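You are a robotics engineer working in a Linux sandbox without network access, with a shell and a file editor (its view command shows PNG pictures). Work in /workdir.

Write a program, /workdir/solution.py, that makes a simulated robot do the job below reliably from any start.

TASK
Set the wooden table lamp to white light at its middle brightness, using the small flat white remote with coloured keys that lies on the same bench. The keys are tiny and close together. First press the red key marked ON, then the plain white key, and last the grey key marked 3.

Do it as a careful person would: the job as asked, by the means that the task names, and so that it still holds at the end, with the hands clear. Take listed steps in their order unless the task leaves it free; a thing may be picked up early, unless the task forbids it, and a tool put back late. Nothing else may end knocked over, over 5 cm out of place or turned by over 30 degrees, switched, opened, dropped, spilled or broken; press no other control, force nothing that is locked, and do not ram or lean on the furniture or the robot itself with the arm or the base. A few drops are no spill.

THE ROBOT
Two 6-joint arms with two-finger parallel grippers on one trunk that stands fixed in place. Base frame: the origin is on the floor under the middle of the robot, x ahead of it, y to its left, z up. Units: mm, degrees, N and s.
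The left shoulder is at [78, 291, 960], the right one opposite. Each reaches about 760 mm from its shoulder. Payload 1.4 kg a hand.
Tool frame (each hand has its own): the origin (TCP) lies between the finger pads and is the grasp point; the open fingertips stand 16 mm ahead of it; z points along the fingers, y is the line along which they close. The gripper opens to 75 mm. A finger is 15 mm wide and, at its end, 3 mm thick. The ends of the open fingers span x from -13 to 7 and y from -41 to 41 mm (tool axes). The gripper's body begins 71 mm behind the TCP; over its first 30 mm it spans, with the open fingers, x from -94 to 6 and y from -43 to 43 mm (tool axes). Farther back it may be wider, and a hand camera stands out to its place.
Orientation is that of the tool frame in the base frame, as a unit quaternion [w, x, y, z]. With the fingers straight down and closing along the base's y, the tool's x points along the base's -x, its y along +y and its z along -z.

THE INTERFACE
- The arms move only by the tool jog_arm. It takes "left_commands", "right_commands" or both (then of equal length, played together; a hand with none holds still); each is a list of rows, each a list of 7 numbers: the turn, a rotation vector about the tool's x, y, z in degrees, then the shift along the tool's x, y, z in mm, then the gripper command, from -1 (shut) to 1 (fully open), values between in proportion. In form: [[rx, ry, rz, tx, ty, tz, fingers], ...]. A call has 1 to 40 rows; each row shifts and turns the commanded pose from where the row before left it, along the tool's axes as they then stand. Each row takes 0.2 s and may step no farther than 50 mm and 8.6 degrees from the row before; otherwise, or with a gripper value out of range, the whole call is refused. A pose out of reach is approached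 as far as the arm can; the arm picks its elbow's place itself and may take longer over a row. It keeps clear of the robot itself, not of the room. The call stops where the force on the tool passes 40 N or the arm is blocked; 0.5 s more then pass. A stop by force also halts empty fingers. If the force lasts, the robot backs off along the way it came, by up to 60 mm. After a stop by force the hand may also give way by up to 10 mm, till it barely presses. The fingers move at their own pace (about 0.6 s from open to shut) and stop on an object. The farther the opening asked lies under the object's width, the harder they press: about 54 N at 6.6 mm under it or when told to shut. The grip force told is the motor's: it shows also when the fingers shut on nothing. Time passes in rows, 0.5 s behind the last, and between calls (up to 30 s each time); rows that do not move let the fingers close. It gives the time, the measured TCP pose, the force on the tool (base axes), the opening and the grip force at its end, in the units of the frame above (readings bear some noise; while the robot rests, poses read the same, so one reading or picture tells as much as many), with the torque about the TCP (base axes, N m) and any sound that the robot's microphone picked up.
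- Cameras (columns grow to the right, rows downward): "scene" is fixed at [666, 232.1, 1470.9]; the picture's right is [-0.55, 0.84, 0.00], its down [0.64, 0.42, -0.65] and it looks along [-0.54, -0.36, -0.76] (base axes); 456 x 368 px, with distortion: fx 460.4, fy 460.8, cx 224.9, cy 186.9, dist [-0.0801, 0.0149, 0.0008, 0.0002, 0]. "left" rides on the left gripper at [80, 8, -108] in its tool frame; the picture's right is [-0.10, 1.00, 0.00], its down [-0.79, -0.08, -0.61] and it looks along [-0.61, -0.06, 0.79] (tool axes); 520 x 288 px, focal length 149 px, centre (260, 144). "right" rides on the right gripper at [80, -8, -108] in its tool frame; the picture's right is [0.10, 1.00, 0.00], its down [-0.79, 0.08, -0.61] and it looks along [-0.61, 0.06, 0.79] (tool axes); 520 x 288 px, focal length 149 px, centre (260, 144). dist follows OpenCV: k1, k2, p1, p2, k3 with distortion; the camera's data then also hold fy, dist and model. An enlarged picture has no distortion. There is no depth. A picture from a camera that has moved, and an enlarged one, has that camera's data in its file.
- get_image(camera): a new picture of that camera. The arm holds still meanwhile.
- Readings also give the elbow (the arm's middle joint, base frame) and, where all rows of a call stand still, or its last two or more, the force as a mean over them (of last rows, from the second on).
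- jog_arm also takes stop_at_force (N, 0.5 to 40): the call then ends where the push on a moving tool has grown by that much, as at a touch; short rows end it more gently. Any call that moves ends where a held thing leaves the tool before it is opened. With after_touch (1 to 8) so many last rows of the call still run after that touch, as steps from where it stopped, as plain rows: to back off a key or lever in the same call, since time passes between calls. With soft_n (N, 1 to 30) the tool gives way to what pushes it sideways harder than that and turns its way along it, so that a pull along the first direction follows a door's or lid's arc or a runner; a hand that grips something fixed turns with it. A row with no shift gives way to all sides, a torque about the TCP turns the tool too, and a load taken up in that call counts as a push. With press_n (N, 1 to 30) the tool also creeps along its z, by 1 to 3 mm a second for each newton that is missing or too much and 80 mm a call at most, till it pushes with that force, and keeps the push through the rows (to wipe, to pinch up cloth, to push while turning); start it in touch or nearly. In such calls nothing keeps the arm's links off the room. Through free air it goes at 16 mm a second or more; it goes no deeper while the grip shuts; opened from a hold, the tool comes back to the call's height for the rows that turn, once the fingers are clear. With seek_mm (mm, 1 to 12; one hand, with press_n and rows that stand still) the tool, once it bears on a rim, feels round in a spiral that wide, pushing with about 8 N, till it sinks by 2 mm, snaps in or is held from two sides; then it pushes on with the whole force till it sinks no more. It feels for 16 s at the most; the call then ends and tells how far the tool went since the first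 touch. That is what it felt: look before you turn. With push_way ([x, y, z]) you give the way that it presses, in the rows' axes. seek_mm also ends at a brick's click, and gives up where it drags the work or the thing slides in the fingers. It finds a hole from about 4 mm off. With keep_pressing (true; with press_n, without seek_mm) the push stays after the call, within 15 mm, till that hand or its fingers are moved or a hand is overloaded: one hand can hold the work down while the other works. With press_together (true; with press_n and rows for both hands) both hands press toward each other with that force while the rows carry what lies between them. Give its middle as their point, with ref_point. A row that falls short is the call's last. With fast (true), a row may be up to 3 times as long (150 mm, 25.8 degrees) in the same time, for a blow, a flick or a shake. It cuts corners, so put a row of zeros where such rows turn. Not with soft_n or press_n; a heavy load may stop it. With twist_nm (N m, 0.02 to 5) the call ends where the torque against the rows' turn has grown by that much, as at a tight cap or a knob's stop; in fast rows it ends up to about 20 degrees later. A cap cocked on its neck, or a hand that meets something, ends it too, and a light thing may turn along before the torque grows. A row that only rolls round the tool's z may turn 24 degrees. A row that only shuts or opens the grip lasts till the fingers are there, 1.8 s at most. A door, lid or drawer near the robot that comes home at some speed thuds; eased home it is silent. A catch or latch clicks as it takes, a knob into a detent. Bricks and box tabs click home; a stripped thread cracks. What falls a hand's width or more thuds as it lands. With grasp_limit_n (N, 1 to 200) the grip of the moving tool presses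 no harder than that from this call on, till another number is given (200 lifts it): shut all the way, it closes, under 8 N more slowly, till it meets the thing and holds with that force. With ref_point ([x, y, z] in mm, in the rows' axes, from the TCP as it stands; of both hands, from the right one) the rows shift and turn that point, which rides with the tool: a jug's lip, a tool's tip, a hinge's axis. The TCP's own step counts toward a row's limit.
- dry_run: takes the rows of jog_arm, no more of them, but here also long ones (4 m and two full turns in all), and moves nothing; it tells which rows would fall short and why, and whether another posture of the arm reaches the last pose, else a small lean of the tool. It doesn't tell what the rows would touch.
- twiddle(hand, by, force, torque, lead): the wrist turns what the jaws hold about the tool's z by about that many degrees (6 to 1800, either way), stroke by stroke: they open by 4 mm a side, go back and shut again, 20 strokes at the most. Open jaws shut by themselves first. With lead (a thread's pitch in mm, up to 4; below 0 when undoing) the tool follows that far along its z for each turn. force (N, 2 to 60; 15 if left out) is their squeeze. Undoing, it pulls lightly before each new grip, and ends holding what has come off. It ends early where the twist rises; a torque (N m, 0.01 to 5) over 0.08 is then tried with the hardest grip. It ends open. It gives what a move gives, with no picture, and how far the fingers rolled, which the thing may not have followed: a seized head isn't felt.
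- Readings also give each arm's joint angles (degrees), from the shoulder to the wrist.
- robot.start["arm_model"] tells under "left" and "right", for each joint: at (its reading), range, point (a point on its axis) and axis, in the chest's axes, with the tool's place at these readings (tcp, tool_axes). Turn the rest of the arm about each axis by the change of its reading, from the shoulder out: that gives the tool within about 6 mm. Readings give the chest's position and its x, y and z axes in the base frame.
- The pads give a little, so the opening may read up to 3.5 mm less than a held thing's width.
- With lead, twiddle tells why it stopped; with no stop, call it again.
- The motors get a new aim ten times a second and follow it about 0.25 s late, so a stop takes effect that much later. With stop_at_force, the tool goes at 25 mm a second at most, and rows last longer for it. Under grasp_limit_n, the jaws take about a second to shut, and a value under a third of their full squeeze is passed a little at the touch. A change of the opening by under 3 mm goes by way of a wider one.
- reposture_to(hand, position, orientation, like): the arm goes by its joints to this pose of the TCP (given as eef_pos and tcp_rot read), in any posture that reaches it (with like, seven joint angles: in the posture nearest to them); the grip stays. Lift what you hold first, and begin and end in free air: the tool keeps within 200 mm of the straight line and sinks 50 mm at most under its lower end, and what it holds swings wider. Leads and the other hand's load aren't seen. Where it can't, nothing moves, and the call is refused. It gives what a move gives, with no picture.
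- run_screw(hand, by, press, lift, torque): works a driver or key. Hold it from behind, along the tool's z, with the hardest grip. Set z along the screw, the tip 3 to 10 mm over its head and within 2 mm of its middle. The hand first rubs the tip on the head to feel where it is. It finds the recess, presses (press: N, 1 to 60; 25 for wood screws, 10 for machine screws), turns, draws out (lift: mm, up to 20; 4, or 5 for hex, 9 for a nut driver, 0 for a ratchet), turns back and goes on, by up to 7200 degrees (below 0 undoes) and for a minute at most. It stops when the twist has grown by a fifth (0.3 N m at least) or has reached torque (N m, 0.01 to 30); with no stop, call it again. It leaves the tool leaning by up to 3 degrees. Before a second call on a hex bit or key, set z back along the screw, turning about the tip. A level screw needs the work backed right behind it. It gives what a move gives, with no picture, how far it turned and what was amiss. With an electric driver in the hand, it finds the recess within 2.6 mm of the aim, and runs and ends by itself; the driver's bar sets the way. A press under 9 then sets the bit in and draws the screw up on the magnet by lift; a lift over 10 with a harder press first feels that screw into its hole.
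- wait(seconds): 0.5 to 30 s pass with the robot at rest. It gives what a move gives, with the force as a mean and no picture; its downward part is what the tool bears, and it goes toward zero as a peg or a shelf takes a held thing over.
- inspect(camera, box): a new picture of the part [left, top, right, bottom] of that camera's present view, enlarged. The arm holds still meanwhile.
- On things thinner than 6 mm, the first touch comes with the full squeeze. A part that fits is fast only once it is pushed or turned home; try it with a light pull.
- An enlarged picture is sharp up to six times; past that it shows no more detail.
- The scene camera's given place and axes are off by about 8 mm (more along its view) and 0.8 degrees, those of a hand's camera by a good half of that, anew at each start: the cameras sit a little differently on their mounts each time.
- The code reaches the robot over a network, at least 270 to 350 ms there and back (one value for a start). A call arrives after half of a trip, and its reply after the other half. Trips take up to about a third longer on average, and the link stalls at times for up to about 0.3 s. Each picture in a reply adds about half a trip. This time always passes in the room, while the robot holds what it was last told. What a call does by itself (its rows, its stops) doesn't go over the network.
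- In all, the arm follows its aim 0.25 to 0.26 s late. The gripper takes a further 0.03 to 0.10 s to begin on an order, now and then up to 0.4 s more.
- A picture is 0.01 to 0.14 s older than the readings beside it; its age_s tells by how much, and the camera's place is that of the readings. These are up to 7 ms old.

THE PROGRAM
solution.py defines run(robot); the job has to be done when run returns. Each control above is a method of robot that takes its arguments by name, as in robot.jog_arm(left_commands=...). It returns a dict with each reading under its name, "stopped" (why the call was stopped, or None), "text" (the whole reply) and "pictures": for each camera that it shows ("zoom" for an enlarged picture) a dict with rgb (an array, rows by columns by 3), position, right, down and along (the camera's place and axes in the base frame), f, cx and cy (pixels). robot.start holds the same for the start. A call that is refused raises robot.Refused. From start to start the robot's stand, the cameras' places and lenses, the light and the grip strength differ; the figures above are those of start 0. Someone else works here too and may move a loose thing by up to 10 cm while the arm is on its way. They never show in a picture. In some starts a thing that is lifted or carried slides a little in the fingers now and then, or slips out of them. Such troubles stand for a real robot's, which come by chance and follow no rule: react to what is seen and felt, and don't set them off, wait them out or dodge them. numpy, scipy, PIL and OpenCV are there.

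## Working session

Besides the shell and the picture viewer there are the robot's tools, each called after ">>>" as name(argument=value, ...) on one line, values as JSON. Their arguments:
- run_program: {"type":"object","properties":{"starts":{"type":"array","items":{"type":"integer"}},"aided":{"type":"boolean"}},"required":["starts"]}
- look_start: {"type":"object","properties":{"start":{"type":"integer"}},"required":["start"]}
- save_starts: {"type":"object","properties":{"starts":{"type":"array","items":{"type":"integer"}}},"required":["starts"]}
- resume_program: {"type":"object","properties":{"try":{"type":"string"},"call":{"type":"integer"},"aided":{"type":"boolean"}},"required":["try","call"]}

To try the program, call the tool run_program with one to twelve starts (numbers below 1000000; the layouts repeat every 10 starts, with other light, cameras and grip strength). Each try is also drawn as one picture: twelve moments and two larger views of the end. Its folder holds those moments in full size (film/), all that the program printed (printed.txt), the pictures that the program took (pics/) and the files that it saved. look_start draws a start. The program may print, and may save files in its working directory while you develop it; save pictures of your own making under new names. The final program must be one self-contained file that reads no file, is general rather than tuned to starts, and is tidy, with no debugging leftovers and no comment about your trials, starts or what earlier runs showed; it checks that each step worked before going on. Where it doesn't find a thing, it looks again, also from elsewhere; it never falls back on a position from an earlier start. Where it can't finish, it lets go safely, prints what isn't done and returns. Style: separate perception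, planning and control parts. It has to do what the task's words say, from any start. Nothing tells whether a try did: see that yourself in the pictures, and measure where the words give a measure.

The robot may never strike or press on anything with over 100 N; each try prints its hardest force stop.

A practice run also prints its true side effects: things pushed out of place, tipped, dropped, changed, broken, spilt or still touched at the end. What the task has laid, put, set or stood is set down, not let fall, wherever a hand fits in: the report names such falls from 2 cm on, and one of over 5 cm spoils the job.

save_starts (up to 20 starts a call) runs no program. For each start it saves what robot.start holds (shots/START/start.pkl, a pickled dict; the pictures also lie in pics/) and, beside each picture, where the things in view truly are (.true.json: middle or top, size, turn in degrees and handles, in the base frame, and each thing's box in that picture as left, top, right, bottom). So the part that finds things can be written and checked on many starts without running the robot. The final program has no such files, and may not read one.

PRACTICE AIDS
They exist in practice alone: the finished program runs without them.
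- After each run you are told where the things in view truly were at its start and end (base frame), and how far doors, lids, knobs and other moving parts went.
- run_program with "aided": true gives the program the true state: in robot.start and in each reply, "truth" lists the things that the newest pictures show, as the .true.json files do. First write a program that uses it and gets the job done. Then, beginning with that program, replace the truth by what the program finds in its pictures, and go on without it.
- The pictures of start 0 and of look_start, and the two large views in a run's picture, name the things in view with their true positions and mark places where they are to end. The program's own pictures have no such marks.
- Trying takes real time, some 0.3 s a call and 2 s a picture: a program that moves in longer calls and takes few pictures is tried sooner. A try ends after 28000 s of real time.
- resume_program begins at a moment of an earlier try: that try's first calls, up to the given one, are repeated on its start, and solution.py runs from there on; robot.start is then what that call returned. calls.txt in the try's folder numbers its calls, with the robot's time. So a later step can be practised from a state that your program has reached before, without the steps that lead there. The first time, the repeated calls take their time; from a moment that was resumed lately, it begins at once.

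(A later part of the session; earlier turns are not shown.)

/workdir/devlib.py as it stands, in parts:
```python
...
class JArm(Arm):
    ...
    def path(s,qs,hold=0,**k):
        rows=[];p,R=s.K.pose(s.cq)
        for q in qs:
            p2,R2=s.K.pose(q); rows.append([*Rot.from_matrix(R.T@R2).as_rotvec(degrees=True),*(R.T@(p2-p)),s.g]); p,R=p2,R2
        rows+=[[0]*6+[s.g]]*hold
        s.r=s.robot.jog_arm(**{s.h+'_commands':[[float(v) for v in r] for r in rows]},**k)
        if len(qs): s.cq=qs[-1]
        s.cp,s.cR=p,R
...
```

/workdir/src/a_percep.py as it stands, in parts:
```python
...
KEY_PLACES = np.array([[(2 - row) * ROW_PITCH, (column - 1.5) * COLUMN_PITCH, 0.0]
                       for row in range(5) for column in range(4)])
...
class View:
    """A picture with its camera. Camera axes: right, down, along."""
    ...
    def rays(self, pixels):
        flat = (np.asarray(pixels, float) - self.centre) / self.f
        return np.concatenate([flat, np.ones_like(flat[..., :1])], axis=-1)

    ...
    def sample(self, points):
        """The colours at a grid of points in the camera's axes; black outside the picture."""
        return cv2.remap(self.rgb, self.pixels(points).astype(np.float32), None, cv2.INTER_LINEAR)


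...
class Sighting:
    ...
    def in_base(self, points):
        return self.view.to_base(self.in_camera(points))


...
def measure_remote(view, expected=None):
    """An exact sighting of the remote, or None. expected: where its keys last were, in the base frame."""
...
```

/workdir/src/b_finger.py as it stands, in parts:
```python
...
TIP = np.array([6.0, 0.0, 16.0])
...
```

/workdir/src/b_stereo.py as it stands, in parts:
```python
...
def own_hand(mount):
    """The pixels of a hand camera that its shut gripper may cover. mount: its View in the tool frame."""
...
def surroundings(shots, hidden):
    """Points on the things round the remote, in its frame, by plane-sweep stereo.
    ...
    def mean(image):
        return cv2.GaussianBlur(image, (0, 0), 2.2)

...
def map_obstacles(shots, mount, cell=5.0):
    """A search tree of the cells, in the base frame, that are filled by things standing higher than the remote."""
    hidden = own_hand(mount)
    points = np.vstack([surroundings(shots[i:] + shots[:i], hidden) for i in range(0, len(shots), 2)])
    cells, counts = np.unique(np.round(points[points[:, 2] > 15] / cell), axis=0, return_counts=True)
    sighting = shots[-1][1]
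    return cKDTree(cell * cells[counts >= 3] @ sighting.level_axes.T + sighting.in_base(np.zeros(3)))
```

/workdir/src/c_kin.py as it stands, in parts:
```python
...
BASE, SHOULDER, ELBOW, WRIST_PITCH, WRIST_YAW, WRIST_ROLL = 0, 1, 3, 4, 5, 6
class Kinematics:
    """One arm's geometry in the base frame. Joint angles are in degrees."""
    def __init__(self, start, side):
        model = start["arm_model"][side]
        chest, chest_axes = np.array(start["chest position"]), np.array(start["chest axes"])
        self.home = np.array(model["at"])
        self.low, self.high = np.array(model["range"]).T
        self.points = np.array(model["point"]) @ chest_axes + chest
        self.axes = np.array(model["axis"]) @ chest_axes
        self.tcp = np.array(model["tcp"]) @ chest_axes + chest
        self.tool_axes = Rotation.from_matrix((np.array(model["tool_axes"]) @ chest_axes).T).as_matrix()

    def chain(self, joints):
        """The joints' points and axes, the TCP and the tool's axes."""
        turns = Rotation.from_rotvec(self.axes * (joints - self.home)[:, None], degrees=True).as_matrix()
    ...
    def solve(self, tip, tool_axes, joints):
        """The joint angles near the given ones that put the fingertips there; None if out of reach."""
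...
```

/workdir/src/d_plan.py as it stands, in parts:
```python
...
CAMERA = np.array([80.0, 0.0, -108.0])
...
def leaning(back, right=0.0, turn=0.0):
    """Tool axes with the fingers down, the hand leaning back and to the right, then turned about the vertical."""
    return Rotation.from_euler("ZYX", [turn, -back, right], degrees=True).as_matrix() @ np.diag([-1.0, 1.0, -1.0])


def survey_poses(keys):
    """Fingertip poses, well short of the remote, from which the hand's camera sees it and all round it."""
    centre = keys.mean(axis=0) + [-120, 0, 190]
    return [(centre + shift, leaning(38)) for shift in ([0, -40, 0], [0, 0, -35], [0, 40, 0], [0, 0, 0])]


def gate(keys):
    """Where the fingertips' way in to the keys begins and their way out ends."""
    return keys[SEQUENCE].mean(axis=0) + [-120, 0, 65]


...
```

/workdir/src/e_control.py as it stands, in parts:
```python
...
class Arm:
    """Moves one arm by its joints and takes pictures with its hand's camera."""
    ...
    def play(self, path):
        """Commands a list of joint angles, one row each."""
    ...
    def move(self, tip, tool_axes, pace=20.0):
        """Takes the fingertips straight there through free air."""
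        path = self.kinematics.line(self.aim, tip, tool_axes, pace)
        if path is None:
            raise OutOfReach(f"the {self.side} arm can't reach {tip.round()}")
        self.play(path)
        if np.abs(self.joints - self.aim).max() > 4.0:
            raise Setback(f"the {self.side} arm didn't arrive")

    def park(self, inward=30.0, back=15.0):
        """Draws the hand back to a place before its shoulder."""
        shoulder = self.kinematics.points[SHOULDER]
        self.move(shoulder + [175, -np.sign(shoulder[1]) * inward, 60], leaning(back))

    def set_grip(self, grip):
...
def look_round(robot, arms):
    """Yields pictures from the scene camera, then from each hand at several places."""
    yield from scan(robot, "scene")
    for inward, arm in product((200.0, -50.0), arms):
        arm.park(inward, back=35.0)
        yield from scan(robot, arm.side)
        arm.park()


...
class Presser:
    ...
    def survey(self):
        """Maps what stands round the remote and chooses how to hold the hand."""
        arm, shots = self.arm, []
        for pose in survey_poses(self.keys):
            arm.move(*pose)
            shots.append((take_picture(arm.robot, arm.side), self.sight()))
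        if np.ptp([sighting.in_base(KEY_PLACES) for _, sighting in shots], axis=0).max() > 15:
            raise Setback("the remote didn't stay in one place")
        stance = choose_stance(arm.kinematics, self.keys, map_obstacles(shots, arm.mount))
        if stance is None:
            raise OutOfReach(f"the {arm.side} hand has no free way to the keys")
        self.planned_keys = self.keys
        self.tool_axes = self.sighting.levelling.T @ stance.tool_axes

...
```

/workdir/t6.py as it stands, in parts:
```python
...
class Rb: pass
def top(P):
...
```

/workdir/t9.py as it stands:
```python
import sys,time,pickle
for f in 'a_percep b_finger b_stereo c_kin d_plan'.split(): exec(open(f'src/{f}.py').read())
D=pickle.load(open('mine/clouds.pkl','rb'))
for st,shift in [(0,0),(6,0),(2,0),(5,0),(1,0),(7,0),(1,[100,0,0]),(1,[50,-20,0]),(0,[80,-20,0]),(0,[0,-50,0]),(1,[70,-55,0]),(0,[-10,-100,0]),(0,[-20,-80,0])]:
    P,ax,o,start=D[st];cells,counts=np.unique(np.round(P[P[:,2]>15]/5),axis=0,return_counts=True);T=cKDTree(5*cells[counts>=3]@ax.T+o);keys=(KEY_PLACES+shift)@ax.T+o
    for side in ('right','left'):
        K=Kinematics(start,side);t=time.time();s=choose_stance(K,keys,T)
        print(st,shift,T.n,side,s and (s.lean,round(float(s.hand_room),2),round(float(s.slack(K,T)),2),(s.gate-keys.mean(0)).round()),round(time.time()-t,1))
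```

>>> run_program(starts=[100,101,107])

```text
start 100: the program ran to its end; ended at 112 s after 92 calls; force stops 0; side effects: none; picture: runs/009_start100/film.png
truly, at the start (base frame, mm): lamp remote on key middle [446.0, 1.0, 828.0], slid to -0.0 (shut 0.0, open 1.0); lamp remote white key middle [387.0, 14.0, 828.0], slid to -0.0 (shut 0.0, open 1.0); lamp remote level three key middle [416.0, 1.0, 828.0], slid to -0.0 (shut 0.0, open 1.0); table number one stand middle [476.0, 106.0, 931.0], turned 81.0 degrees; lamp remote coral key middle [387.0, 40.0, 828.0], slid to -0.0 (shut 0.0, open 1.0); lamp remote lime key middle [387.0, 27.0, 828.0], slid to -0.0 (shut 0.0, open 1.0); lamp remote yellow key middle [402.0, 40.0, 828.0], slid to -0.0 (shut 0.0, open 1.0); lamp remote sky key middle [402.0, 27.0, 828.0], slid to -0.0 (shut 0.0, open 1.0); lamp remote orange key middle [416.0, 40.0, 828.0], slid to -0.0 (shut 0.0, open 1.0); lamp remote pink key middle [402.0, 14.0, 828.0], slid to -0.0 (shut 0.0, open 1.0); lamp remote teal key middle [416.0, 27.0, 828.0], slid to -0.0 (shut 0.0, open 1.0); lamp remote level five key middle [387.0, 1.0, 828.0], slid to -0.0 (shut 0.0, open 1.0); lamp remote red key middle [431.0, 40.0, 828.0], slid to -0.0 (shut 0.0, open 1.0); lamp remote middle [410.0, 20.0, 823.0], turned -90.0 degrees; table number two stand middle [495.0, 213.0, 933.0], turned 85.0 degrees; lamp remote purple key middle [416.0, 14.0, 828.0], slid to -0.0 (shut 0.0, open 1.0)
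truly, at the end (base frame, mm): lamp remote on key middle [448.0, 4.0, 828.0], slid to -0.0 (shut 0.0, open 1.0); lamp remote white key middle [388.0, 16.0, 828.0], slid to -0.0 (shut 0.0, open 1.0); lamp remote level three key middle [418.0, 3.0, 828.0], slid to -0.0 (shut 0.0, open 1.0); table number two stand middle [495.0, 213.0, 933.0], turned 85.0 degrees; table number three stand middle [500.0, 301.0, 933.0], turned 87.0 degrees; table number one stand middle [476.0, 106.0, 931.0], turned 81.0 degrees; table lamp middle [515.0, -127.0, 1123.0], turned 91.0 degrees; table number four stand middle [500.0, 392.0, 931.0], turned 85.0 degrees; oak beam offcut middle [511.0, 254.0, 856.0], turned 90.0 degrees; lamp remote coral key middle [388.0, 42.0, 828.0], slid to -0.0 (shut 0.0, open 1.0); lamp remote yellow key middle [403.0, 42.0, 828.0], slid to -0.0 (shut 0.0, open 1.0); lamp remote lime key middle [388.0, 29.0, 828.0], slid to -0.0 (shut 0.0, open 1.0); lamp remote orange key middle [417.0, 42.0, 828.0], slid to -0.0 (shut 0.0, open 1.0); lamp remote sky key middle [403.0, 29.0, 828.0], slid to -0.0 (shut 0.0, open 1.0); lamp remote red key middle [432.0, 43.0, 828.0], slid to -0.0 (shut 0.0, open 1.0); lamp remote teal key middle [418.0, 29.0, 828.0], slid to -0.0 (shut 0.0, open 1.0)
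truly, parts that move: lamp remote on key slides from 0 (shut) to 1 (open) mm: -0 at the start, -0 to 1.2 on the way, -0 at the end; lamp remote white key slides from 0 (shut) to 1 (open) mm: -0 at the start, -0 to 1.2 on the way, -0 at the end; lamp remote level three key slides from 0 (shut) to 1 (open) mm: -0 at the start, -0 to 1.2 on the way, -0 at the end; lamp remote coral key slides from 0 (shut) to 1 (open) mm: -0 at the start, -0 to -0 on the way, -0 at the end; lamp remote lime key slides from 0 (shut) to 1 (open) mm: -0 at the start, -0 to -0 on the way, -0 at the end; lamp remote yellow key slides from 0 (shut) to 1 (open) mm: -0 at the start, -0 to -0 on the way, -0 at the end; lamp remote sky key slides from 0 (shut) to 1 (open) mm: -0 at the start, -0 to -0 on the way, -0 at the end; lamp remote orange key slides from 0 (shut) to 1 (open) mm: -0 at the start, -0 to -0 on the way, -0 at the end
Pressed ON.
Pressed white.
Pressed 3.

start 101: the program ran to its end; ended at 121 s after 94 calls; force stops 0; side effects: none; picture: runs/009_start101/film.png
truly, at the start (base frame, mm): lamp remote on key middle [496.0, 50.0, 828.0], slid to -0.0 (shut 0.0, open 1.0); lamp remote white key middle [437.0, 63.0, 828.0], slid to -0.0 (shut 0.0, open 1.0); lamp remote level three key middle [466.0, 50.0, 828.0], slid to -0.0 (shut 0.0, open 1.0); lamp remote coral key middle [437.0, 89.0, 828.0], slid to -0.0 (shut 0.0, open 1.0); lamp remote lime key middle [437.0, 76.0, 828.0], slid to -0.0 (shut 0.0, open 1.0); lamp remote yellow key middle [452.0, 89.0, 828.0], slid to -0.0 (shut 0.0, open 1.0); table number one stand middle [526.0, 156.0, 931.0], turned 81.0 degrees; lamp remote sky key middle [452.0, 76.0, 828.0], slid to -0.0 (shut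 0.0, open 1.0); lamp remote level five key middle [437.0, 50.0, 828.0], slid to -0.0 (shut 0.0, open 1.0); lamp remote pink key middle [452.0, 63.0, 828.0], slid to -0.0 (shut 0.0, open 1.0); lamp remote orange key middle [466.0, 89.0, 828.0], slid to -0.0 (shut 0.0, open 1.0); lamp remote teal key middle [466.0, 76.0, 828.0], slid to -0.0 (shut 0.0, open 1.0); lamp remote level four key middle [452.0, 50.0, 828.0], slid to -0.0 (shut 0.0, open 1.0); lamp remote middle [460.0, 70.0, 823.0], turned -90.0 degrees; lamp remote purple key middle [466.0, 63.0, 828.0], slid to -0.0 (shut 0.0, open 1.0); table lamp middle [565.0, -78.0, 1123.0], turned 91.0 degrees
truly, at the end (base frame, mm): lamp remote on key middle [497.0, 53.0, 828.0], slid to -0.0 (shut 0.0, open 1.0); lamp remote white key middle [438.0, 65.0, 828.0], slid to -0.0 (shut 0.0, open 1.0); lamp remote level three key middle [467.0, 53.0, 828.0], slid to -0.0 (shut 0.0, open 1.0); table number two stand middle [545.0, 263.0, 933.0], turned 85.0 degrees; table number one stand middle [526.0, 156.0, 931.0], turned 81.0 degrees; lamp remote coral key middle [437.0, 91.0, 828.0], slid to -0.0 (shut 0.0, open 1.0); table number three stand middle [550.0, 351.0, 933.0], turned 87.0 degrees; lamp remote lime key middle [438.0, 78.0, 828.0], slid to -0.0 (shut 0.0, open 1.0); lamp remote yellow key middle [452.0, 91.0, 828.0], slid to -0.0 (shut 0.0, open 1.0); lamp remote sky key middle [452.0, 78.0, 828.0], slid to -0.0 (shut 0.0, open 1.0); lamp remote orange key middle [467.0, 92.0, 828.0], slid to -0.0 (shut 0.0, open 1.0); lamp remote level five key middle [438.0, 52.0, 828.0], slid to -0.0 (shut 0.0, open 1.0); lamp remote pink key middle [453.0, 65.0, 828.0], slid to -0.0 (shut 0.0, open 1.0); oak beam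 offcut middle [561.0, 304.0, 856.0], turned 90.0 degrees; lamp remote teal key middle [467.0, 79.0, 828.0], slid to -0.0 (shut 0.0, open 1.0); lamp remote middle [461.0, 72.0, 823.0], turned -89.0 degrees
truly, parts that move: lamp remote on key slides from 0 (shut) to 1 (open) mm: -0 at the start, -0 to 1.2 on the way, -0 at the end; lamp remote white key slides from 0 (shut) to 1 (open) mm: -0 at the start, -0 to 1.2 on the way, -0 at the end; lamp remote level three key slides from 0 (shut) to 1 (open) mm: -0 at the start, -0 to 1.2 on the way, -0 at the end; lamp remote coral key slides from 0 (shut) to 1 (open) mm: -0 at the start, -0 to -0 on the way, -0 at the end; lamp remote lime key slides from 0 (shut) to 1 (open) mm: -0 at the start, -0 to -0 on the way, -0 at the end; lamp remote yellow key slides from 0 (shut) to 1 (open) mm: -0 at the start, -0 to -0 on the way, -0 at the end; lamp remote sky key slides from 0 (shut) to 1 (open) mm: -0 at the start, -0 to -0 on the way, -0 at the end; lamp remote level five key slides from 0 (shut) to 1 (open) mm: -0 at the start, -0 to -0 on the way, -0 at the end
Pressed ON.
Pressed white.
Pressed 3.

start 107: the program ran to its end; ended at 136 s after 108 calls; force stops 0; side effects: none; picture: runs/009_start107/film.png
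truly, at the start (base frame, mm): lamp remote on key middle [496.0, 50.0, 828.0], slid to -0.0 (shut 0.0, open 1.0); lamp remote white key middle [437.0, 63.0, 828.0], slid to -0.0 (shut 0.0, open 1.0); lamp remote level three key middle [466.0, 50.0, 828.0], slid to -0.0 (shut 0.0, open 1.0); lamp remote coral key middle [437.0, 89.0, 828.0], slid to -0.0 (shut 0.0, open 1.0); lamp remote lime key middle [437.0, 76.0, 828.0], slid to -0.0 (shut 0.0, open 1.0); lamp remote yellow key middle [452.0, 89.0, 828.0], slid to -0.0 (shut 0.0, open 1.0); lamp remote sky key middle [452.0, 76.0, 828.0], slid to -0.0 (shut 0.0, open 1.0); lamp remote level five key middle [437.0, 50.0, 828.0], slid to -0.0 (shut 0.0, open 1.0); table number one stand middle [526.0, 156.0, 931.0], turned 81.0 degrees; lamp remote pink key middle [452.0, 63.0, 828.0], slid to -0.0 (shut 0.0, open 1.0); lamp remote orange key middle [466.0, 89.0, 828.0], slid to -0.0 (shut 0.0, open 1.0); lamp remote level four key middle [452.0, 50.0, 828.0], slid to -0.0 (shut 0.0, open 1.0); lamp remote teal key middle [466.0, 76.0, 828.0], slid to -0.0 (shut 0.0, open 1.0); lamp remote middle [460.0, 70.0, 823.0], turned -90.0 degrees; lamp remote purple key middle [466.0, 63.0, 828.0], slid to -0.0 (shut 0.0, open 1.0); lamp remote red key middle [481.0, 89.0, 828.0], slid to -0.0 (shut 0.0, open 1.0)
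truly, at the end (base frame, mm): lamp remote on key middle [497.0, 51.0, 828.0], slid to -0.0 (shut 0.0, open 1.0); lamp remote white key middle [438.0, 63.0, 828.0], slid to -0.0 (shut 0.0, open 1.0); lamp remote level three key middle [467.0, 51.0, 828.0], slid to -0.0 (shut 0.0, open 1.0); table number one stand middle [526.0, 156.0, 931.0], turned 81.0 degrees; table number two stand middle [545.0, 263.0, 933.0], turned 85.0 degrees; lamp remote coral key middle [437.0, 89.0, 828.0], slid to -0.0 (shut 0.0, open 1.0); table number three stand middle [550.0, 351.0, 933.0], turned 87.0 degrees; lamp remote lime key middle [438.0, 76.0, 828.0], slid to -0.0 (shut 0.0, open 1.0); lamp remote yellow key middle [452.0, 90.0, 828.0], slid to -0.0 (shut 0.0, open 1.0); lamp remote sky key middle [452.0, 77.0, 828.0], slid to -0.0 (shut 0.0, open 1.0); lamp remote orange key middle [467.0, 90.0, 828.0], slid to -0.0 (shut 0.0, open 1.0); lamp remote level five key middle [438.0, 50.0, 828.0], slid to -0.0 (shut 0.0, open 1.0); lamp remote pink key middle [453.0, 64.0, 828.0], slid to -0.0 (shut 0.0, open 1.0); lamp remote teal key middle [467.0, 77.0, 828.0], slid to -0.0 (shut 0.0, open 1.0); oak beam offcut middle [561.0, 304.0, 856.0], turned 90.0 degrees; lamp remote middle [461.0, 70.0, 823.0], turned -89.0 degrees
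truly, parts that move: lamp remote on key slides from 0 (shut) to 1 (open) mm: -0 at the start, -0 to 1.2 on the way, -0 at the end; lamp remote white key slides from 0 (shut) to 1 (open) mm: -0 at the start, -0 to 1.2 on the way, -0 at the end; lamp remote level three key slides from 0 (shut) to 1 (open) mm: -0 at the start, -0 to 1.2 on the way, -0 at the end; lamp remote coral key slides from 0 (shut) to 1 (open) mm: -0 at the start, -0 to -0 on the way, -0 at the end; lamp remote lime key slides from 0 (shut) to 1 (open) mm: -0 at the start, -0 to -0 on the way, -0 at the end; lamp remote yellow key slides from 0 (shut) to 1 (open) mm: -0 at the start, -0 to -0 on the way, -0 at the end; lamp remote sky key slides from 0 (shut) to 1 (open) mm: -0 at the start, -0 to -0 on the way, -0 at the end; lamp remote level five key slides from 0 (shut) to 1 (open) mm: -0 at the start, -0 to -0 on the way, -0 at the end
Setback: the right arm can't reach [ 333.  119. 1021.].
Pressed ON.
Pressed white.
Pressed 3.
```

```bash
cd /workdir && cat > summ.sh <<'EOF'
for d in "$@"; do echo "== $d $(tr '\n' ' ' < $d/printed.txt | cut -c1-400)"; grep -h -E 'STANCE|TIP' $d/dbg.txt | sed 's/np.float64//g' | tr '\n' ' '; echo; grep -h -A1 PUSH $d/dbg.txt | grep -v '^--' | paste - - | sed -E 's/ key \[[^]]*\]//; s/ +/ /g' | cut -c1-120; done
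EOF
bash summ.sh runs/009_*
```

```text
== runs/009_start100 Pressed ON. Pressed white. Pressed 3. 
STANCE 5170 [426.6  23.6 830.4] ((25, 8, 0), (1.0), (1.0)) 0.5 TIP [  2.5 -14.5 150.2] 
PUSH 2.7 2.0	48 ON off [ 0. 1.2 -1.3] dq [-0.1 -2.2 -0.7 0.8 -0.1 -0.1] 18 0.05 [ 1.2 0.3 -3.4] 1 
PUSH 2.7 2.0	69 white off [-0.6 0.3 -0.4] dq [-0.1 -2.5 -0.5 0.6 -0.1 -0.2] 9 0.07 [ 1.6 -0.1 -3.4] 2 
PUSH 2.9 2.0	88 3 off [-0.3 -0.2 -1.2] dq [-0. -2.3 -0.6 0.5 -0.2 -0. ] 14 0.06 [ 1.5 0.4 -2.9] 3 
== runs/009_start101 Pressed ON. Pressed white. Pressed 3. 
STANCE 3981 [459.7  48.6 827.2] ((25, 8, -15), (0.7), (0.7)) 0.4 TIP [ -0.1 -15.5 132.5] 
PUSH 2.7 2.0	46 ON off [-0.4 1.1 -1.2] dq [ 0.1 -2.5 -0.6 0.2 0.1 0.1] 17 0.04 [-1.6 2.2 1. ] 1 
PUSH 0.2 2.0	71 white off [-0.6 0.1 -0.6] dq [ 0.2 -2.5 -1.2 0.9 0.2 0.1] 10 0.05 [-1.6 2. 1.1] 2 
PUSH 2.0 2.0	90 3 off [ 0.6 -0.6 -1.1] dq [ 0.1 -2.5 -0.4 0.2 0.3 0.2] 16 0.05 [-1.6 2.3 1.4] 3 
== runs/009_start107 Setback: the right arm can't reach [ 333.  119. 1021.]. Pressed ON. Pressed white. Pressed 3. 
STANCE 5697 [470.1  79.7 826.4] ((25, 8, -15), (1.0), (1.0)) 0.4 TIP [  3.2 -14.8 144.1] 
PUSH 2.7 2.0	56 ON off [ 1.2 -0.2 -1. ] dq [ 0.1 -2.3 -0.9 0.8 0.3 0. ] 18 0.05 [ 1.5 0.9 -1.4] 1 
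PUSH 1.5 2.0	81 white off [-0.1 -0.9 -0.6] dq [ 0.1 -2.7 -0.4 0.4 0.2 0. ] 10 0.05 [ 1.5 0.8 -1.4] 2 
PUSH 0.5 2.0	104 3 off [ 1.4 0.8 -1. ] dq [-0.1 -2.6 -0.3 0.5 0.6 0.1] 16 0.06 [ 1.5 1. -1. ] 3 
```

View /workdir/runs/009_start107/film.png

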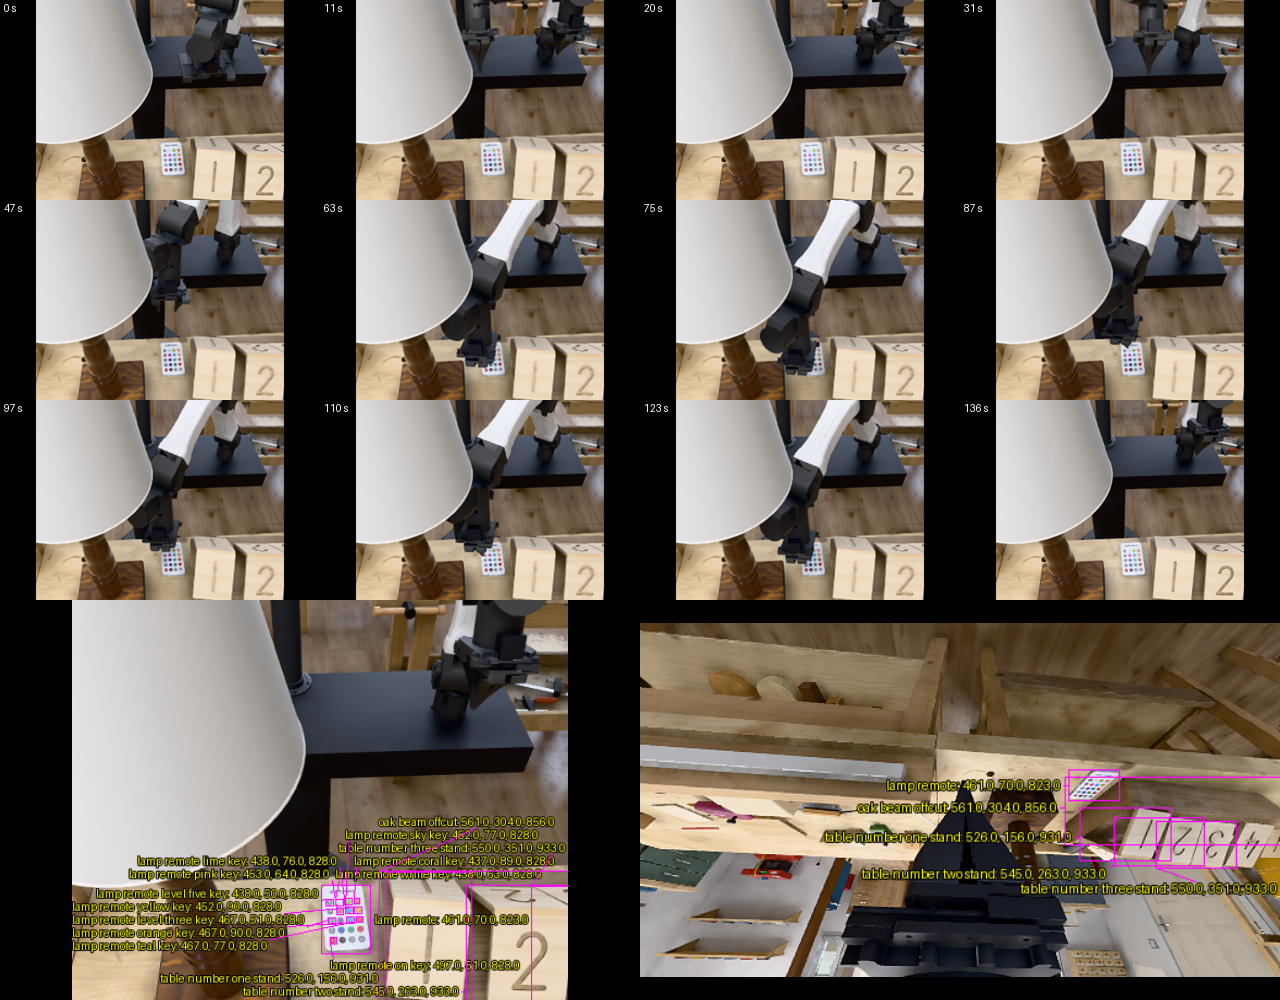

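```bash
cd /workdir && cat > t13.py <<'EOF'
from t6 import *
import glob
log=pickle.load(open('runs/008_start6/log.pkl','rb'))
names={}
for n,k,r in log:
    for t in r.get('truth',[]): names.setdefault(t['name'],[]).append(t)
print(list(names))
for n in names:
    if 'lamp' in n and 'key' not in n or n=='lamp remote on key': print(names[n][0]);print(names[n][-1])
fs=sorted(glob.glob('runs/009_start107/film/*'));print(fs)
for f in fs[:12]:
    im=cv2.imread(f);print(im.shape,im[40:180,20:120].mean((0,1)).round(1),im[260:290,10:50].mean((0,1)).round(1))
EOF
python3 t13.py
```

```text
['lamp remote on key', 'lamp remote white key', 'lamp remote level three key', 'table lamp', 'lamp remote coral key', 'lamp remote lime key', 'lamp remote yellow key', 'lamp remote level five key', 'lamp remote sky key', 'table number one stand', 'lamp remote pink key', 'lamp remote orange key', 'lamp remote level four key', 'lamp remote teal key', 'lamp remote', 'lamp remote purple key', 'lamp remote level two key', 'lamp remote blue key', 'lamp remote red key', 'lamp remote off key', 'lamp remote bright key', 'lamp remote green key', 'lamp remote dim key']
{'name': 'lamp remote on key', 'centre': [446.0, 1.0, 828.0], 'handles': [[446.0, 1.0, 829.0]], 'moves': 'slides', 'axis': [0.0, 0.0, -1.0], 'now': -0.0, 'shut_open': [0.0, 1.0]}
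{'name': 'lamp remote on key', 'centre': [447.0, 4.0, 828.0], 'handles': [[447.0, 4.0, 829.0]], 'moves': 'slides', 'axis': [0.0, 0.0, -1.0], 'now': -0.0, 'shut_open': [0.0, 1.0]}
{'name': 'table lamp', 'centre': [515.0, -127.0, 1123.0], 'size': [196.0, 196.0, 606.0], 'yaw': 91.0, 'tilt': 0, 'foot_top_z': [820.0, 1426.0]}
{'name': 'table lamp', 'centre': [515.0, -127.0, 1123.0], 'size': [196.0, 196.0, 606.0], 'yaw': 91.0, 'tilt': 0, 'foot_top_z': [820.0, 1426.0]}
{'name': 'lamp remote', 'centre': [410.0, 20.0, 823.0], 'size': [60.0, 100.0, 7.0], 'yaw': -90.0, 'tilt': 0, 'foot_top_z': [820.0, 827.0]}
{'name': 'lamp remote', 'centre': [411.0, 23.0, 823.0], 'size': [60.0, 100.0, 7.0], 'yaw': -89.0, 'tilt': 0, 'foot_top_z': [820.0, 827.0]}
['runs/009_start107/film/00_0s.png', 'runs/009_start107/film/01_11s.png', 'runs/009_start107/film/02_20s.png', 'runs/009_start107/film/03_31s.png', 'runs/009_start107/film/04_47s.png', 'runs/009_start107/film/05_63s.png', 'runs/009_start107/film/06_75s.png', 'runs/009_start107/film/07_87s.png', 'runs/009_start107/film/08_97s.png', 'runs/009_start107/film/09_110s.png', 'runs/009_start107/film/10_123s.png', 'runs/009_start107/film/11_136s.png']
(400, 640, 3) [105.4 105.7 106.7] [0. 0. 0.]
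(400, 640, 3) [105.3 105.6 106.5] [0. 0. 0.]
(400, 640, 3) [105.4 105.7 106.7] [0. 0. 0.]
(400, 640, 3) [105.3 105.6 106.5] [0. 0. 0.]
(400, 640, 3) [105.3 105.6 106.5] [0. 0. 0.]
(400, 640, 3) [105.3 105.6 106.5] [0. 0. 0.]
(400, 640, 3) [105.3 105.6 106.5] [0. 0. 0.]
(400, 640, 3) [105.3 105.6 106.5] [0. 0. 0.]
(400, 640, 3) [105.3 105.6 106.5] [0. 0. 0.]
(400, 640, 3) [105.3 105.6 106.5] [0. 0. 0.]
(400, 640, 3) [105.3 105.6 106.5] [0. 0. 0.]
(400, 640, 3) [105.4 105.7 106.7] [0. 0. 0.]
```

```bash
cd /workdir && cat > t14.py <<'EOF'
import pickle
for f in 'a_percep b_finger b_stereo c_kin d_plan'.split(): exec(open(f'src/{f}.py').read())
np.set_printoptions(precision=0,suppress=True,linewidth=200)
start=pickle.load(open('shots/0/start.pkl','rb'))
for side,sg in (('right',1),('left',-1)):
  K=Kinematics(start,side)
  for name,lean,spots in [('now',(38,0,0),np.array([[0,-40,0],[0,0,-35],[0,40,0]])+[-120,0,190]),('side15',(38,15*sg,0),np.array([[0,-40,0],[0,0,-35],[0,40,0]])+[-120,0,190]),('turn20',(38,0,20*sg),np.array([[0,-40,0],[0,0,-35],[0,40,0]])+[-120,0,190]),
     ('gate22',(22,0,0),[[-120,-15,65]]),('gate12',(12,0,0),[[-120,-15,65]]),('gate32',(32,0,0),[[-120,-15,65]])]:
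    out=[]
    for P in [(390,20),(416,20),(466,20),(466,70),(486,95),(566,70),(406,-80)]:
        Q=[K.solve(np.r_[P,828]+s,leaning(*lean),K.home) for s in spots]
        out.append('   -   ' if any(q is None for q in Q) else '%3.0f/%3.0f'%(min(q[3] for q in Q),min(np.minimum(q-K.low,K.high-q)[[0,1,4,5,6]].min() for q in Q)))
    print(side,name.ljust(7),' '.join(out))
  for inward,back in ((30,15),(200,35),(-50,35)):
    sh=K.points[1];print(inward,sh+[175,-np.sign(sh[1])*inward,60],K.solve(sh+[175,-np.sign(sh[1])*inward,60],leaning(back),K.home))
EOF
python3 t14.py
cat > t15.py <<'EOF'
from t6 import *
exec(open('src/d_plan.py').read())
out=[]
for d in sys.argv[1:]:
    log=pickle.load(open(d+'/log.pkl','rb')); rb=Rb();rb.start=log[0][2]
    G=[(i,k['camera']) for i,(n,k,r) in enumerate(log) if n=='get_image' and k['camera']!='scene'][-4:];A=Arm(rb,G[0][1])
    shots=[(View(log[i][2]['pictures'][c]),measure_remote(View(log[i+1][2]['pictures']['zoom'])) or measure_remote(View(log[i+2][2]['pictures']['zoom']))) for i,c in G]
    hid=own_hand(A.mount);P=np.vstack([surroundings(shots[i:]+shots[:i],hid) for i in (0,2)])
    print(d,len(P),[np.degrees(Rotation.from_matrix(s.view.axes@s.axes).as_rotvec()).round(2).tolist() for _,s in shots],[s.in_base(np.zeros(3)).round(1).tolist() for _,s in shots],[len(s.keys) for _,s in shots])
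    out.append(np.vstack([top(P),cv2.resize(shots[0][0].rgb[:,:,::-1].astype('u1'),(440,244))]))
cv2.imwrite('mine/a.png',np.hstack(out))
EOF
python3 t15.py runs/009_*
```

```text
right now      68/ 14  65/ 15  58/ 17    -       -       -     94/ 25
right side15   90/ 38  88/ 39  82/ 40  67/ 35  53/ 30  37/ 27 108/ 41
right turn20   81/ 30  79/ 32  72/ 33  54/ 25  31/ 16    -    102/ 37
right gate22  100/ 37  97/ 37  88/ 37  73/ 30  58/ 24  37/ 17 119/ 44
right gate12   93/ 30  88/ 29  77/ 26  60/ 19  39/  9    -    111/ 36
right gate32  107/ 44 104/ 46  98/ 47  84/ 41  72/ 37  61/ 36 127/ 52
30 [ 252. -260. 1020.] [ 12. -18.   0. 106.  78.  93.  11.]
200 [ 252.  -90. 1020.] [ 59. -10.   0. 103.  67. 119.  53.]
-50 [ 252. -340. 1020.] [-17. -38.   0. 120.  64.  80. -14.]
left now      81/ 18  78/ 21  72/ 23  86/ 29  88/ 32  66/ 30  33/  0
left side15   99/ 39  97/ 41  91/ 43 100/ 45 101/ 46  82/ 45  72/ 33
left turn20   91/ 33  89/ 35  83/ 36  94/ 39  95/ 41  74/ 39  59/ 24
left gate22  103/ 38  99/ 38  90/ 38 101/ 42 102/ 44  77/ 37  70/ 26
left gate12   95/ 31  90/ 30  79/ 27  91/ 32  91/ 32  60/ 21  60/ 17
left gate32  109/ 45 107/ 47 100/ 48 111/ 53 113/ 55  92/ 52  79/ 34
30 [ 253.  261. 1020.] [ 11. -18.   0. 106.  78.  93.  11.]
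200 [ 253.   91. 1020.] [ 58. -10.   0. 103.  67. 119.  53.]
-50 [ 253.  341. 1020.] [-18. -38.   0. 120.  64.  80. -15.]
runs/009_start100 135948 [[2.44, -0.19, -3.14], [2.44, -0.08, -3.02], [2.62, -0.14, -2.95], [2.5, -0.13, -3.21]] [[427.8, 25.0, 831.4], [425.1, 24.1, 830.6], [423.2, 25.5, 829.9], [426.6, 23.6, 830.4]] [18, 19, 19, 19]
runs/009_start101 65657 [[-2.27, 1.58, 0.79], [-2.22, 1.5, 0.85], [-2.08, 1.27, 0.92], [-2.14, 1.47, 0.59]] [[456.5, 50.6, 823.5], [458.6, 52.7, 826.6], [459.7, 49.8, 829.8], [459.7, 48.6, 827.1]] [19, 19, 19, 19]
runs/009_start107 132116 [[1.9, 0.23, -1.32], [1.98, 0.4, -0.97], [2.05, 0.4, -0.92], [2.03, 0.26, -1.21]] [[471.2, 79.9, 828.4], [471.1, 80.5, 826.9], [469.3, 81.1, 824.7], [470.1, 79.7, 826.4]] [19, 19, 19, 19]
```

View /workdir/mine/a.png

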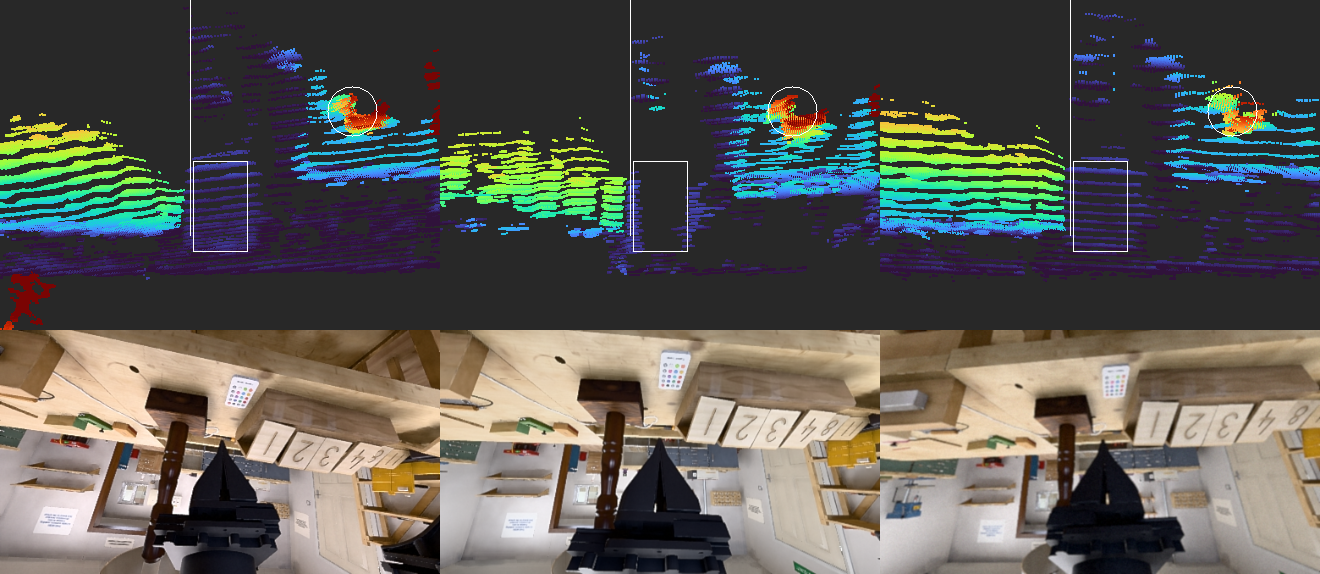

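```bash
cd /workdir && cat > t16.py <<'EOF'
from t6 import *
for d in sys.argv[1:]:
    log=pickle.load(open(d+'/log.pkl','rb'))
    G=[(i,k['camera']) for i,(n,k,r) in enumerate(log) if n=='get_image' and k['camera']!='scene'][-4:]
    for i,c in G:
        a=View(log[i][2]['pictures'][c]);z=View(log[i+1][2]['pictures']['zoom'])
        w=a.sample(z.rays(np.stack(np.meshgrid(*map(np.arange,z.size)),-1)))
        sh=cv2.phaseCorrelate(cv2.GaussianBlur(w.mean(2),(0,0),3),cv2.GaussianBlur(z.rgb.mean(2),(0,0),3),cv2.createHanningWindow(tuple(z.size),cv2.CV_32F))[0]
        M=np.eye(2,3,dtype='f4');cv2.findTransformECC(w.mean(2),cv2.GaussianBlur(z.rgb.mean(2),(0,0),3),M,cv2.MOTION_TRANSLATION)
        print(d[-3:],i,(a.position-z.position).round(2),a.f,round(z.f),'shift px',(M[:,2]*a.f/z.f).round(2),log[i][2]['pictures'][c].get('age_s'),log[i-1][2][c+'_joint angles'])
EOF
python3 t16.py runs/009_*
```

```text
100 6 [0. 0. 0.] 148.7 823 shift px [0.44 0.17] 0.046 [59.9, 4.8, 0.0, 94.5, 59.9, 121.9, 53.4]
100 9 [0. 0. 0.] 148.7 892 shift px [0.5  0.16] 0.037 [63.2, 12.7, 0.0, 92.9, 55.4, 123.0, 57.0]
100 12 [0. 0. 0.] 148.7 823 shift px [0.47 0.12] 0.028 [65.8, 22.2, 0.0, 72.1, 67.7, 123.9, 60.0]
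100 15 [0.  0.  0.1] 148.7 840 shift px [0.51 0.18] 0.018 [63.3, 14.1, 0.0, 83.7, 63.2, 123.7, 57.5]
101 6 [0. 0. 0.] 148.7 823 shift px [0.42 0.22] 0.135 [56.6, 20.8, 0.0, 69.4, 66.5, 120.6, 50.0]
101 9 [0. 0. 0.] 148.7 840 shift px [0.42 0.09] 0.131 [59.5, 28.3, 0.0, 66.1, 64.5, 121.7, 53.1]
101 12 [0.1 0.2 0.8] 148.7 793 shift px [1.7  1.88] 0.116 [62.1, 48.9, 0.0, 22.4, 88.9, 122.5, 55.9]
101 15 [0. 0. 0.] 148.7 808 shift px [0.48 0.1 ] 0.124 [59.9, 31.8, 0.0, 54.3, 73.2, 122.3, 53.7]
107 16 [0. 0. 0.] 148.7 823 shift px [0.39 0.01] 0.105 [52.4, 5.4, 0.0, 89.4, 60.0, 118.7, 45.5]
107 19 [0. 0. 0.] 148.7 892 shift px [0.38 0.23] 0.105 [48.1, -1.7, 0.0, 105.1, 49.2, 117.4, 41.3]
107 22 [0. 0. 0.] 148.7 892 shift px [0.35 0.21] 0.095 [42.7, -7.7, 0.0, 104.0, 54.3, 115.0, 36.0]
107 25 [0. 0. 0.] 148.7 874 shift px [0.39 0.2 ] 0.091 [47.8, -1.8, 0.0, 97.4, 56.7, 116.9, 40.9]
```

```bash
cd /workdir && python3 - <<'EOF'
s=open('src/d_plan.py').read()
a=s.index('def survey_poses'); b=s.index('def gate')
s=s[:a]+'''def survey_poses(keys, outward):
    """Fingertip poses, well short of the remote, from which the hand's camera sees it and all round it.

    They lie toward the arm's side, and have two headings so that the fingers hide no spot in all of them.
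    """
    poses = []
    for turn, aside, height in [(5, 85, 235), (5, 45, 200), (5, 5, 235), (35, 5, 200), (35, 45, 235), (35, 85, 200)]:
        tool_axes = leaning(36, turn=-outward * turn)
        camera = keys.mean(axis=0) + [-255, outward * aside, height]
        poses.append((camera + tool_axes @ (TIP - CAMERA), tool_axes))
    return poses


'''+s[b:]
open('src/d_plan.py','w').write(s)
s=open('src/c_kin.py').read()
s=s.replace('''.T).as_matrix()

    def chain''','''.T).as_matrix()
        self.outward = np.sign(self.points[SHOULDER, 1])

    def chain''')
open('src/c_kin.py','w').write(s)
s=open('src/e_control.py').read()
s=s.replace("survey_poses(self.keys)","survey_poses(self.keys, arm.kinematics.outward)")
s=s.replace('''    def park(self, inward=30.0, back=15.0):
        """Draws the hand back to a place before its shoulder."""
        shoulder = self.kinematics.points[SHOULDER]
        self.move(shoulder + [175, -np.sign(shoulder[1]) * inward, 60], leaning(back))
''','''    def park(self, aside=30.0, back=15.0):
        """Draws the hand back to a place before its shoulder."""
        self.move(self.kinematics.points[SHOULDER] + [175, self.kinematics.outward * aside, 60], leaning(back))
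''')
s=s.replace('''    for inward, arm in product((200.0, -50.0), arms):
        arm.park(inward, back=35.0)''','''    for aside, arm in product((-220.0, 30.0), arms):
        arm.park(aside, back=35.0)''')
s=s.replace('''        self.play(path)
        if np.abs''','''        self.play(path + path[-1:])
        if np.abs''')
open('src/e_control.py','w').write(s)
s=open('src/b_stereo.py').read()
s=s.replace("range(0, len(shots), 2)","range(1, len(shots), 3)")
open('src/b_stereo.py','w').write(s)
s=open('t15.py').read().replace('[-4:]','[-6:]').replace('(0,2)','(1,4)').replace("cv2.resize(shots[0][0].rgb[:,:,::-1].astype('u1'),(440,244))","*[cv2.resize(shots[j][0].rgb[:,:,::-1].astype('u1'),(440,244)) for j in (1,4)]").replace("[np.degrees(Rotation.from_matrix(s.view.axes@s.axes).as_rotvec()).round(2).tolist() for _,s in shots],[s.in_base(np.zeros(3)).round(1).tolist() for _,s in shots]","np.ptp([s.in_base(KEY_PLACES) for _,s in shots],axis=0).max(0).round(1)");open('t15.py','w').write(s)
s=open('t9.py').read().replace(",(s.gate-keys.mean(0)).round()","");open('t9.py','w').write(s)
EOF
cat > t14.py <<'EOF'
import pickle
for f in 'a_percep b_finger b_stereo c_kin d_plan'.split(): exec(open(f'src/{f}.py').read())
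start=pickle.load(open('shots/0/start.pkl','rb'))
for side in ('right','left'):
  K=Kinematics(start,side)
  for P in [(390,20),(416,0),(466,20),(466,70),(486,95),(566,70),(406,-80)]:
        Q=[K.solve(*p,K.home) for p in survey_poses(KEY_PLACES+np.r_[P,835],K.outward)]
        print(side,P,['-' if q is None else '%.0f/%.0f'%(q[3],np.minimum(q-K.low,K.high-q)[[0,1,4,5,6]].min()) for q in Q])
EOF
python3 t14.py
```

```text
right (390, 20) ['100/27', '100/32', '82/21', '89/42', '90/36', '107/45']
right (416, 0) ['102/30', '102/36', '85/25', '92/44', '93/38', '109/47']
right (466, 20) ['92/32', '92/37', '73/25', '80/43', '82/38', '99/48']
right (466, 70) ['81/28', '79/32', '55/17', '63/36', '67/33', '88/45']
right (486, 95) ['71/26', '68/29', '33/9', '46/30', '54/29', '78/43']
right (566, 70) ['60/27', '57/30', '-', '29/24', '39/24', '68/41']
right (406, -80) ['114/31', '117/38', '102/29', '110/46', '108/38', '122/45']
left (390, 20) ['107/28', '108/35', '92/24', '99/44', '99/37', '115/46']
left (416, 0) ['102/30', '102/36', '85/25', '92/44', '93/38', '109/47']
left (466, 20) ['99/35', '101/40', '84/29', '91/46', '91/40', '107/49']
left (466, 70) ['106/37', '109/43', '94/33', '101/48', '100/41', '114/49']
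left (486, 95) ['106/38', '110/45', '96/35', '103/49', '101/42', '114/49']
left (566, 70) ['88/39', '91/45', '75/34', '83/46', '82/40', '96/49']
left (406, -80) ['86/24', '84/29', '60/15', '68/36', '72/32', '93/44']
```

```bash
cd /workdir && sed -i 's/\[(5, 85, 235), (5, 45, 200), (5, 5, 235), (35, 5, 200), (35, 45, 235), (35, 85, 200)\]/[(35, 90, 235), (35, 55, 200), (35, 20, 235), (5, 20, 200), (5, 55, 235), (5, 90, 200)]/' src/d_plan.py && python3 t14.py | head -7 && cat src/[a-e]_*.py dev.py > solution.py
```

```text
right (390, 20) ['100/38', '101/45', '84/35', '94/31', '94/25', '109/35']
right (416, 0) ['101/39', '103/46', '87/37', '97/34', '96/29', '111/38']
right (466, 20) ['92/40', '93/46', '75/36', '86/35', '86/30', '102/41']
right (466, 70) ['81/37', '80/43', '58/30', '72/29', '73/25', '91/37']
right (486, 95) ['70/35', '69/39', '39/22', '58/25', '61/22', '82/35']
right (566, 70) ['59/33', '58/37', '-', '46/24', '48/22', '72/37']
right (406, -80) ['114/37', '118/46', '104/39', '113/37', '110/31', '123/39']
```

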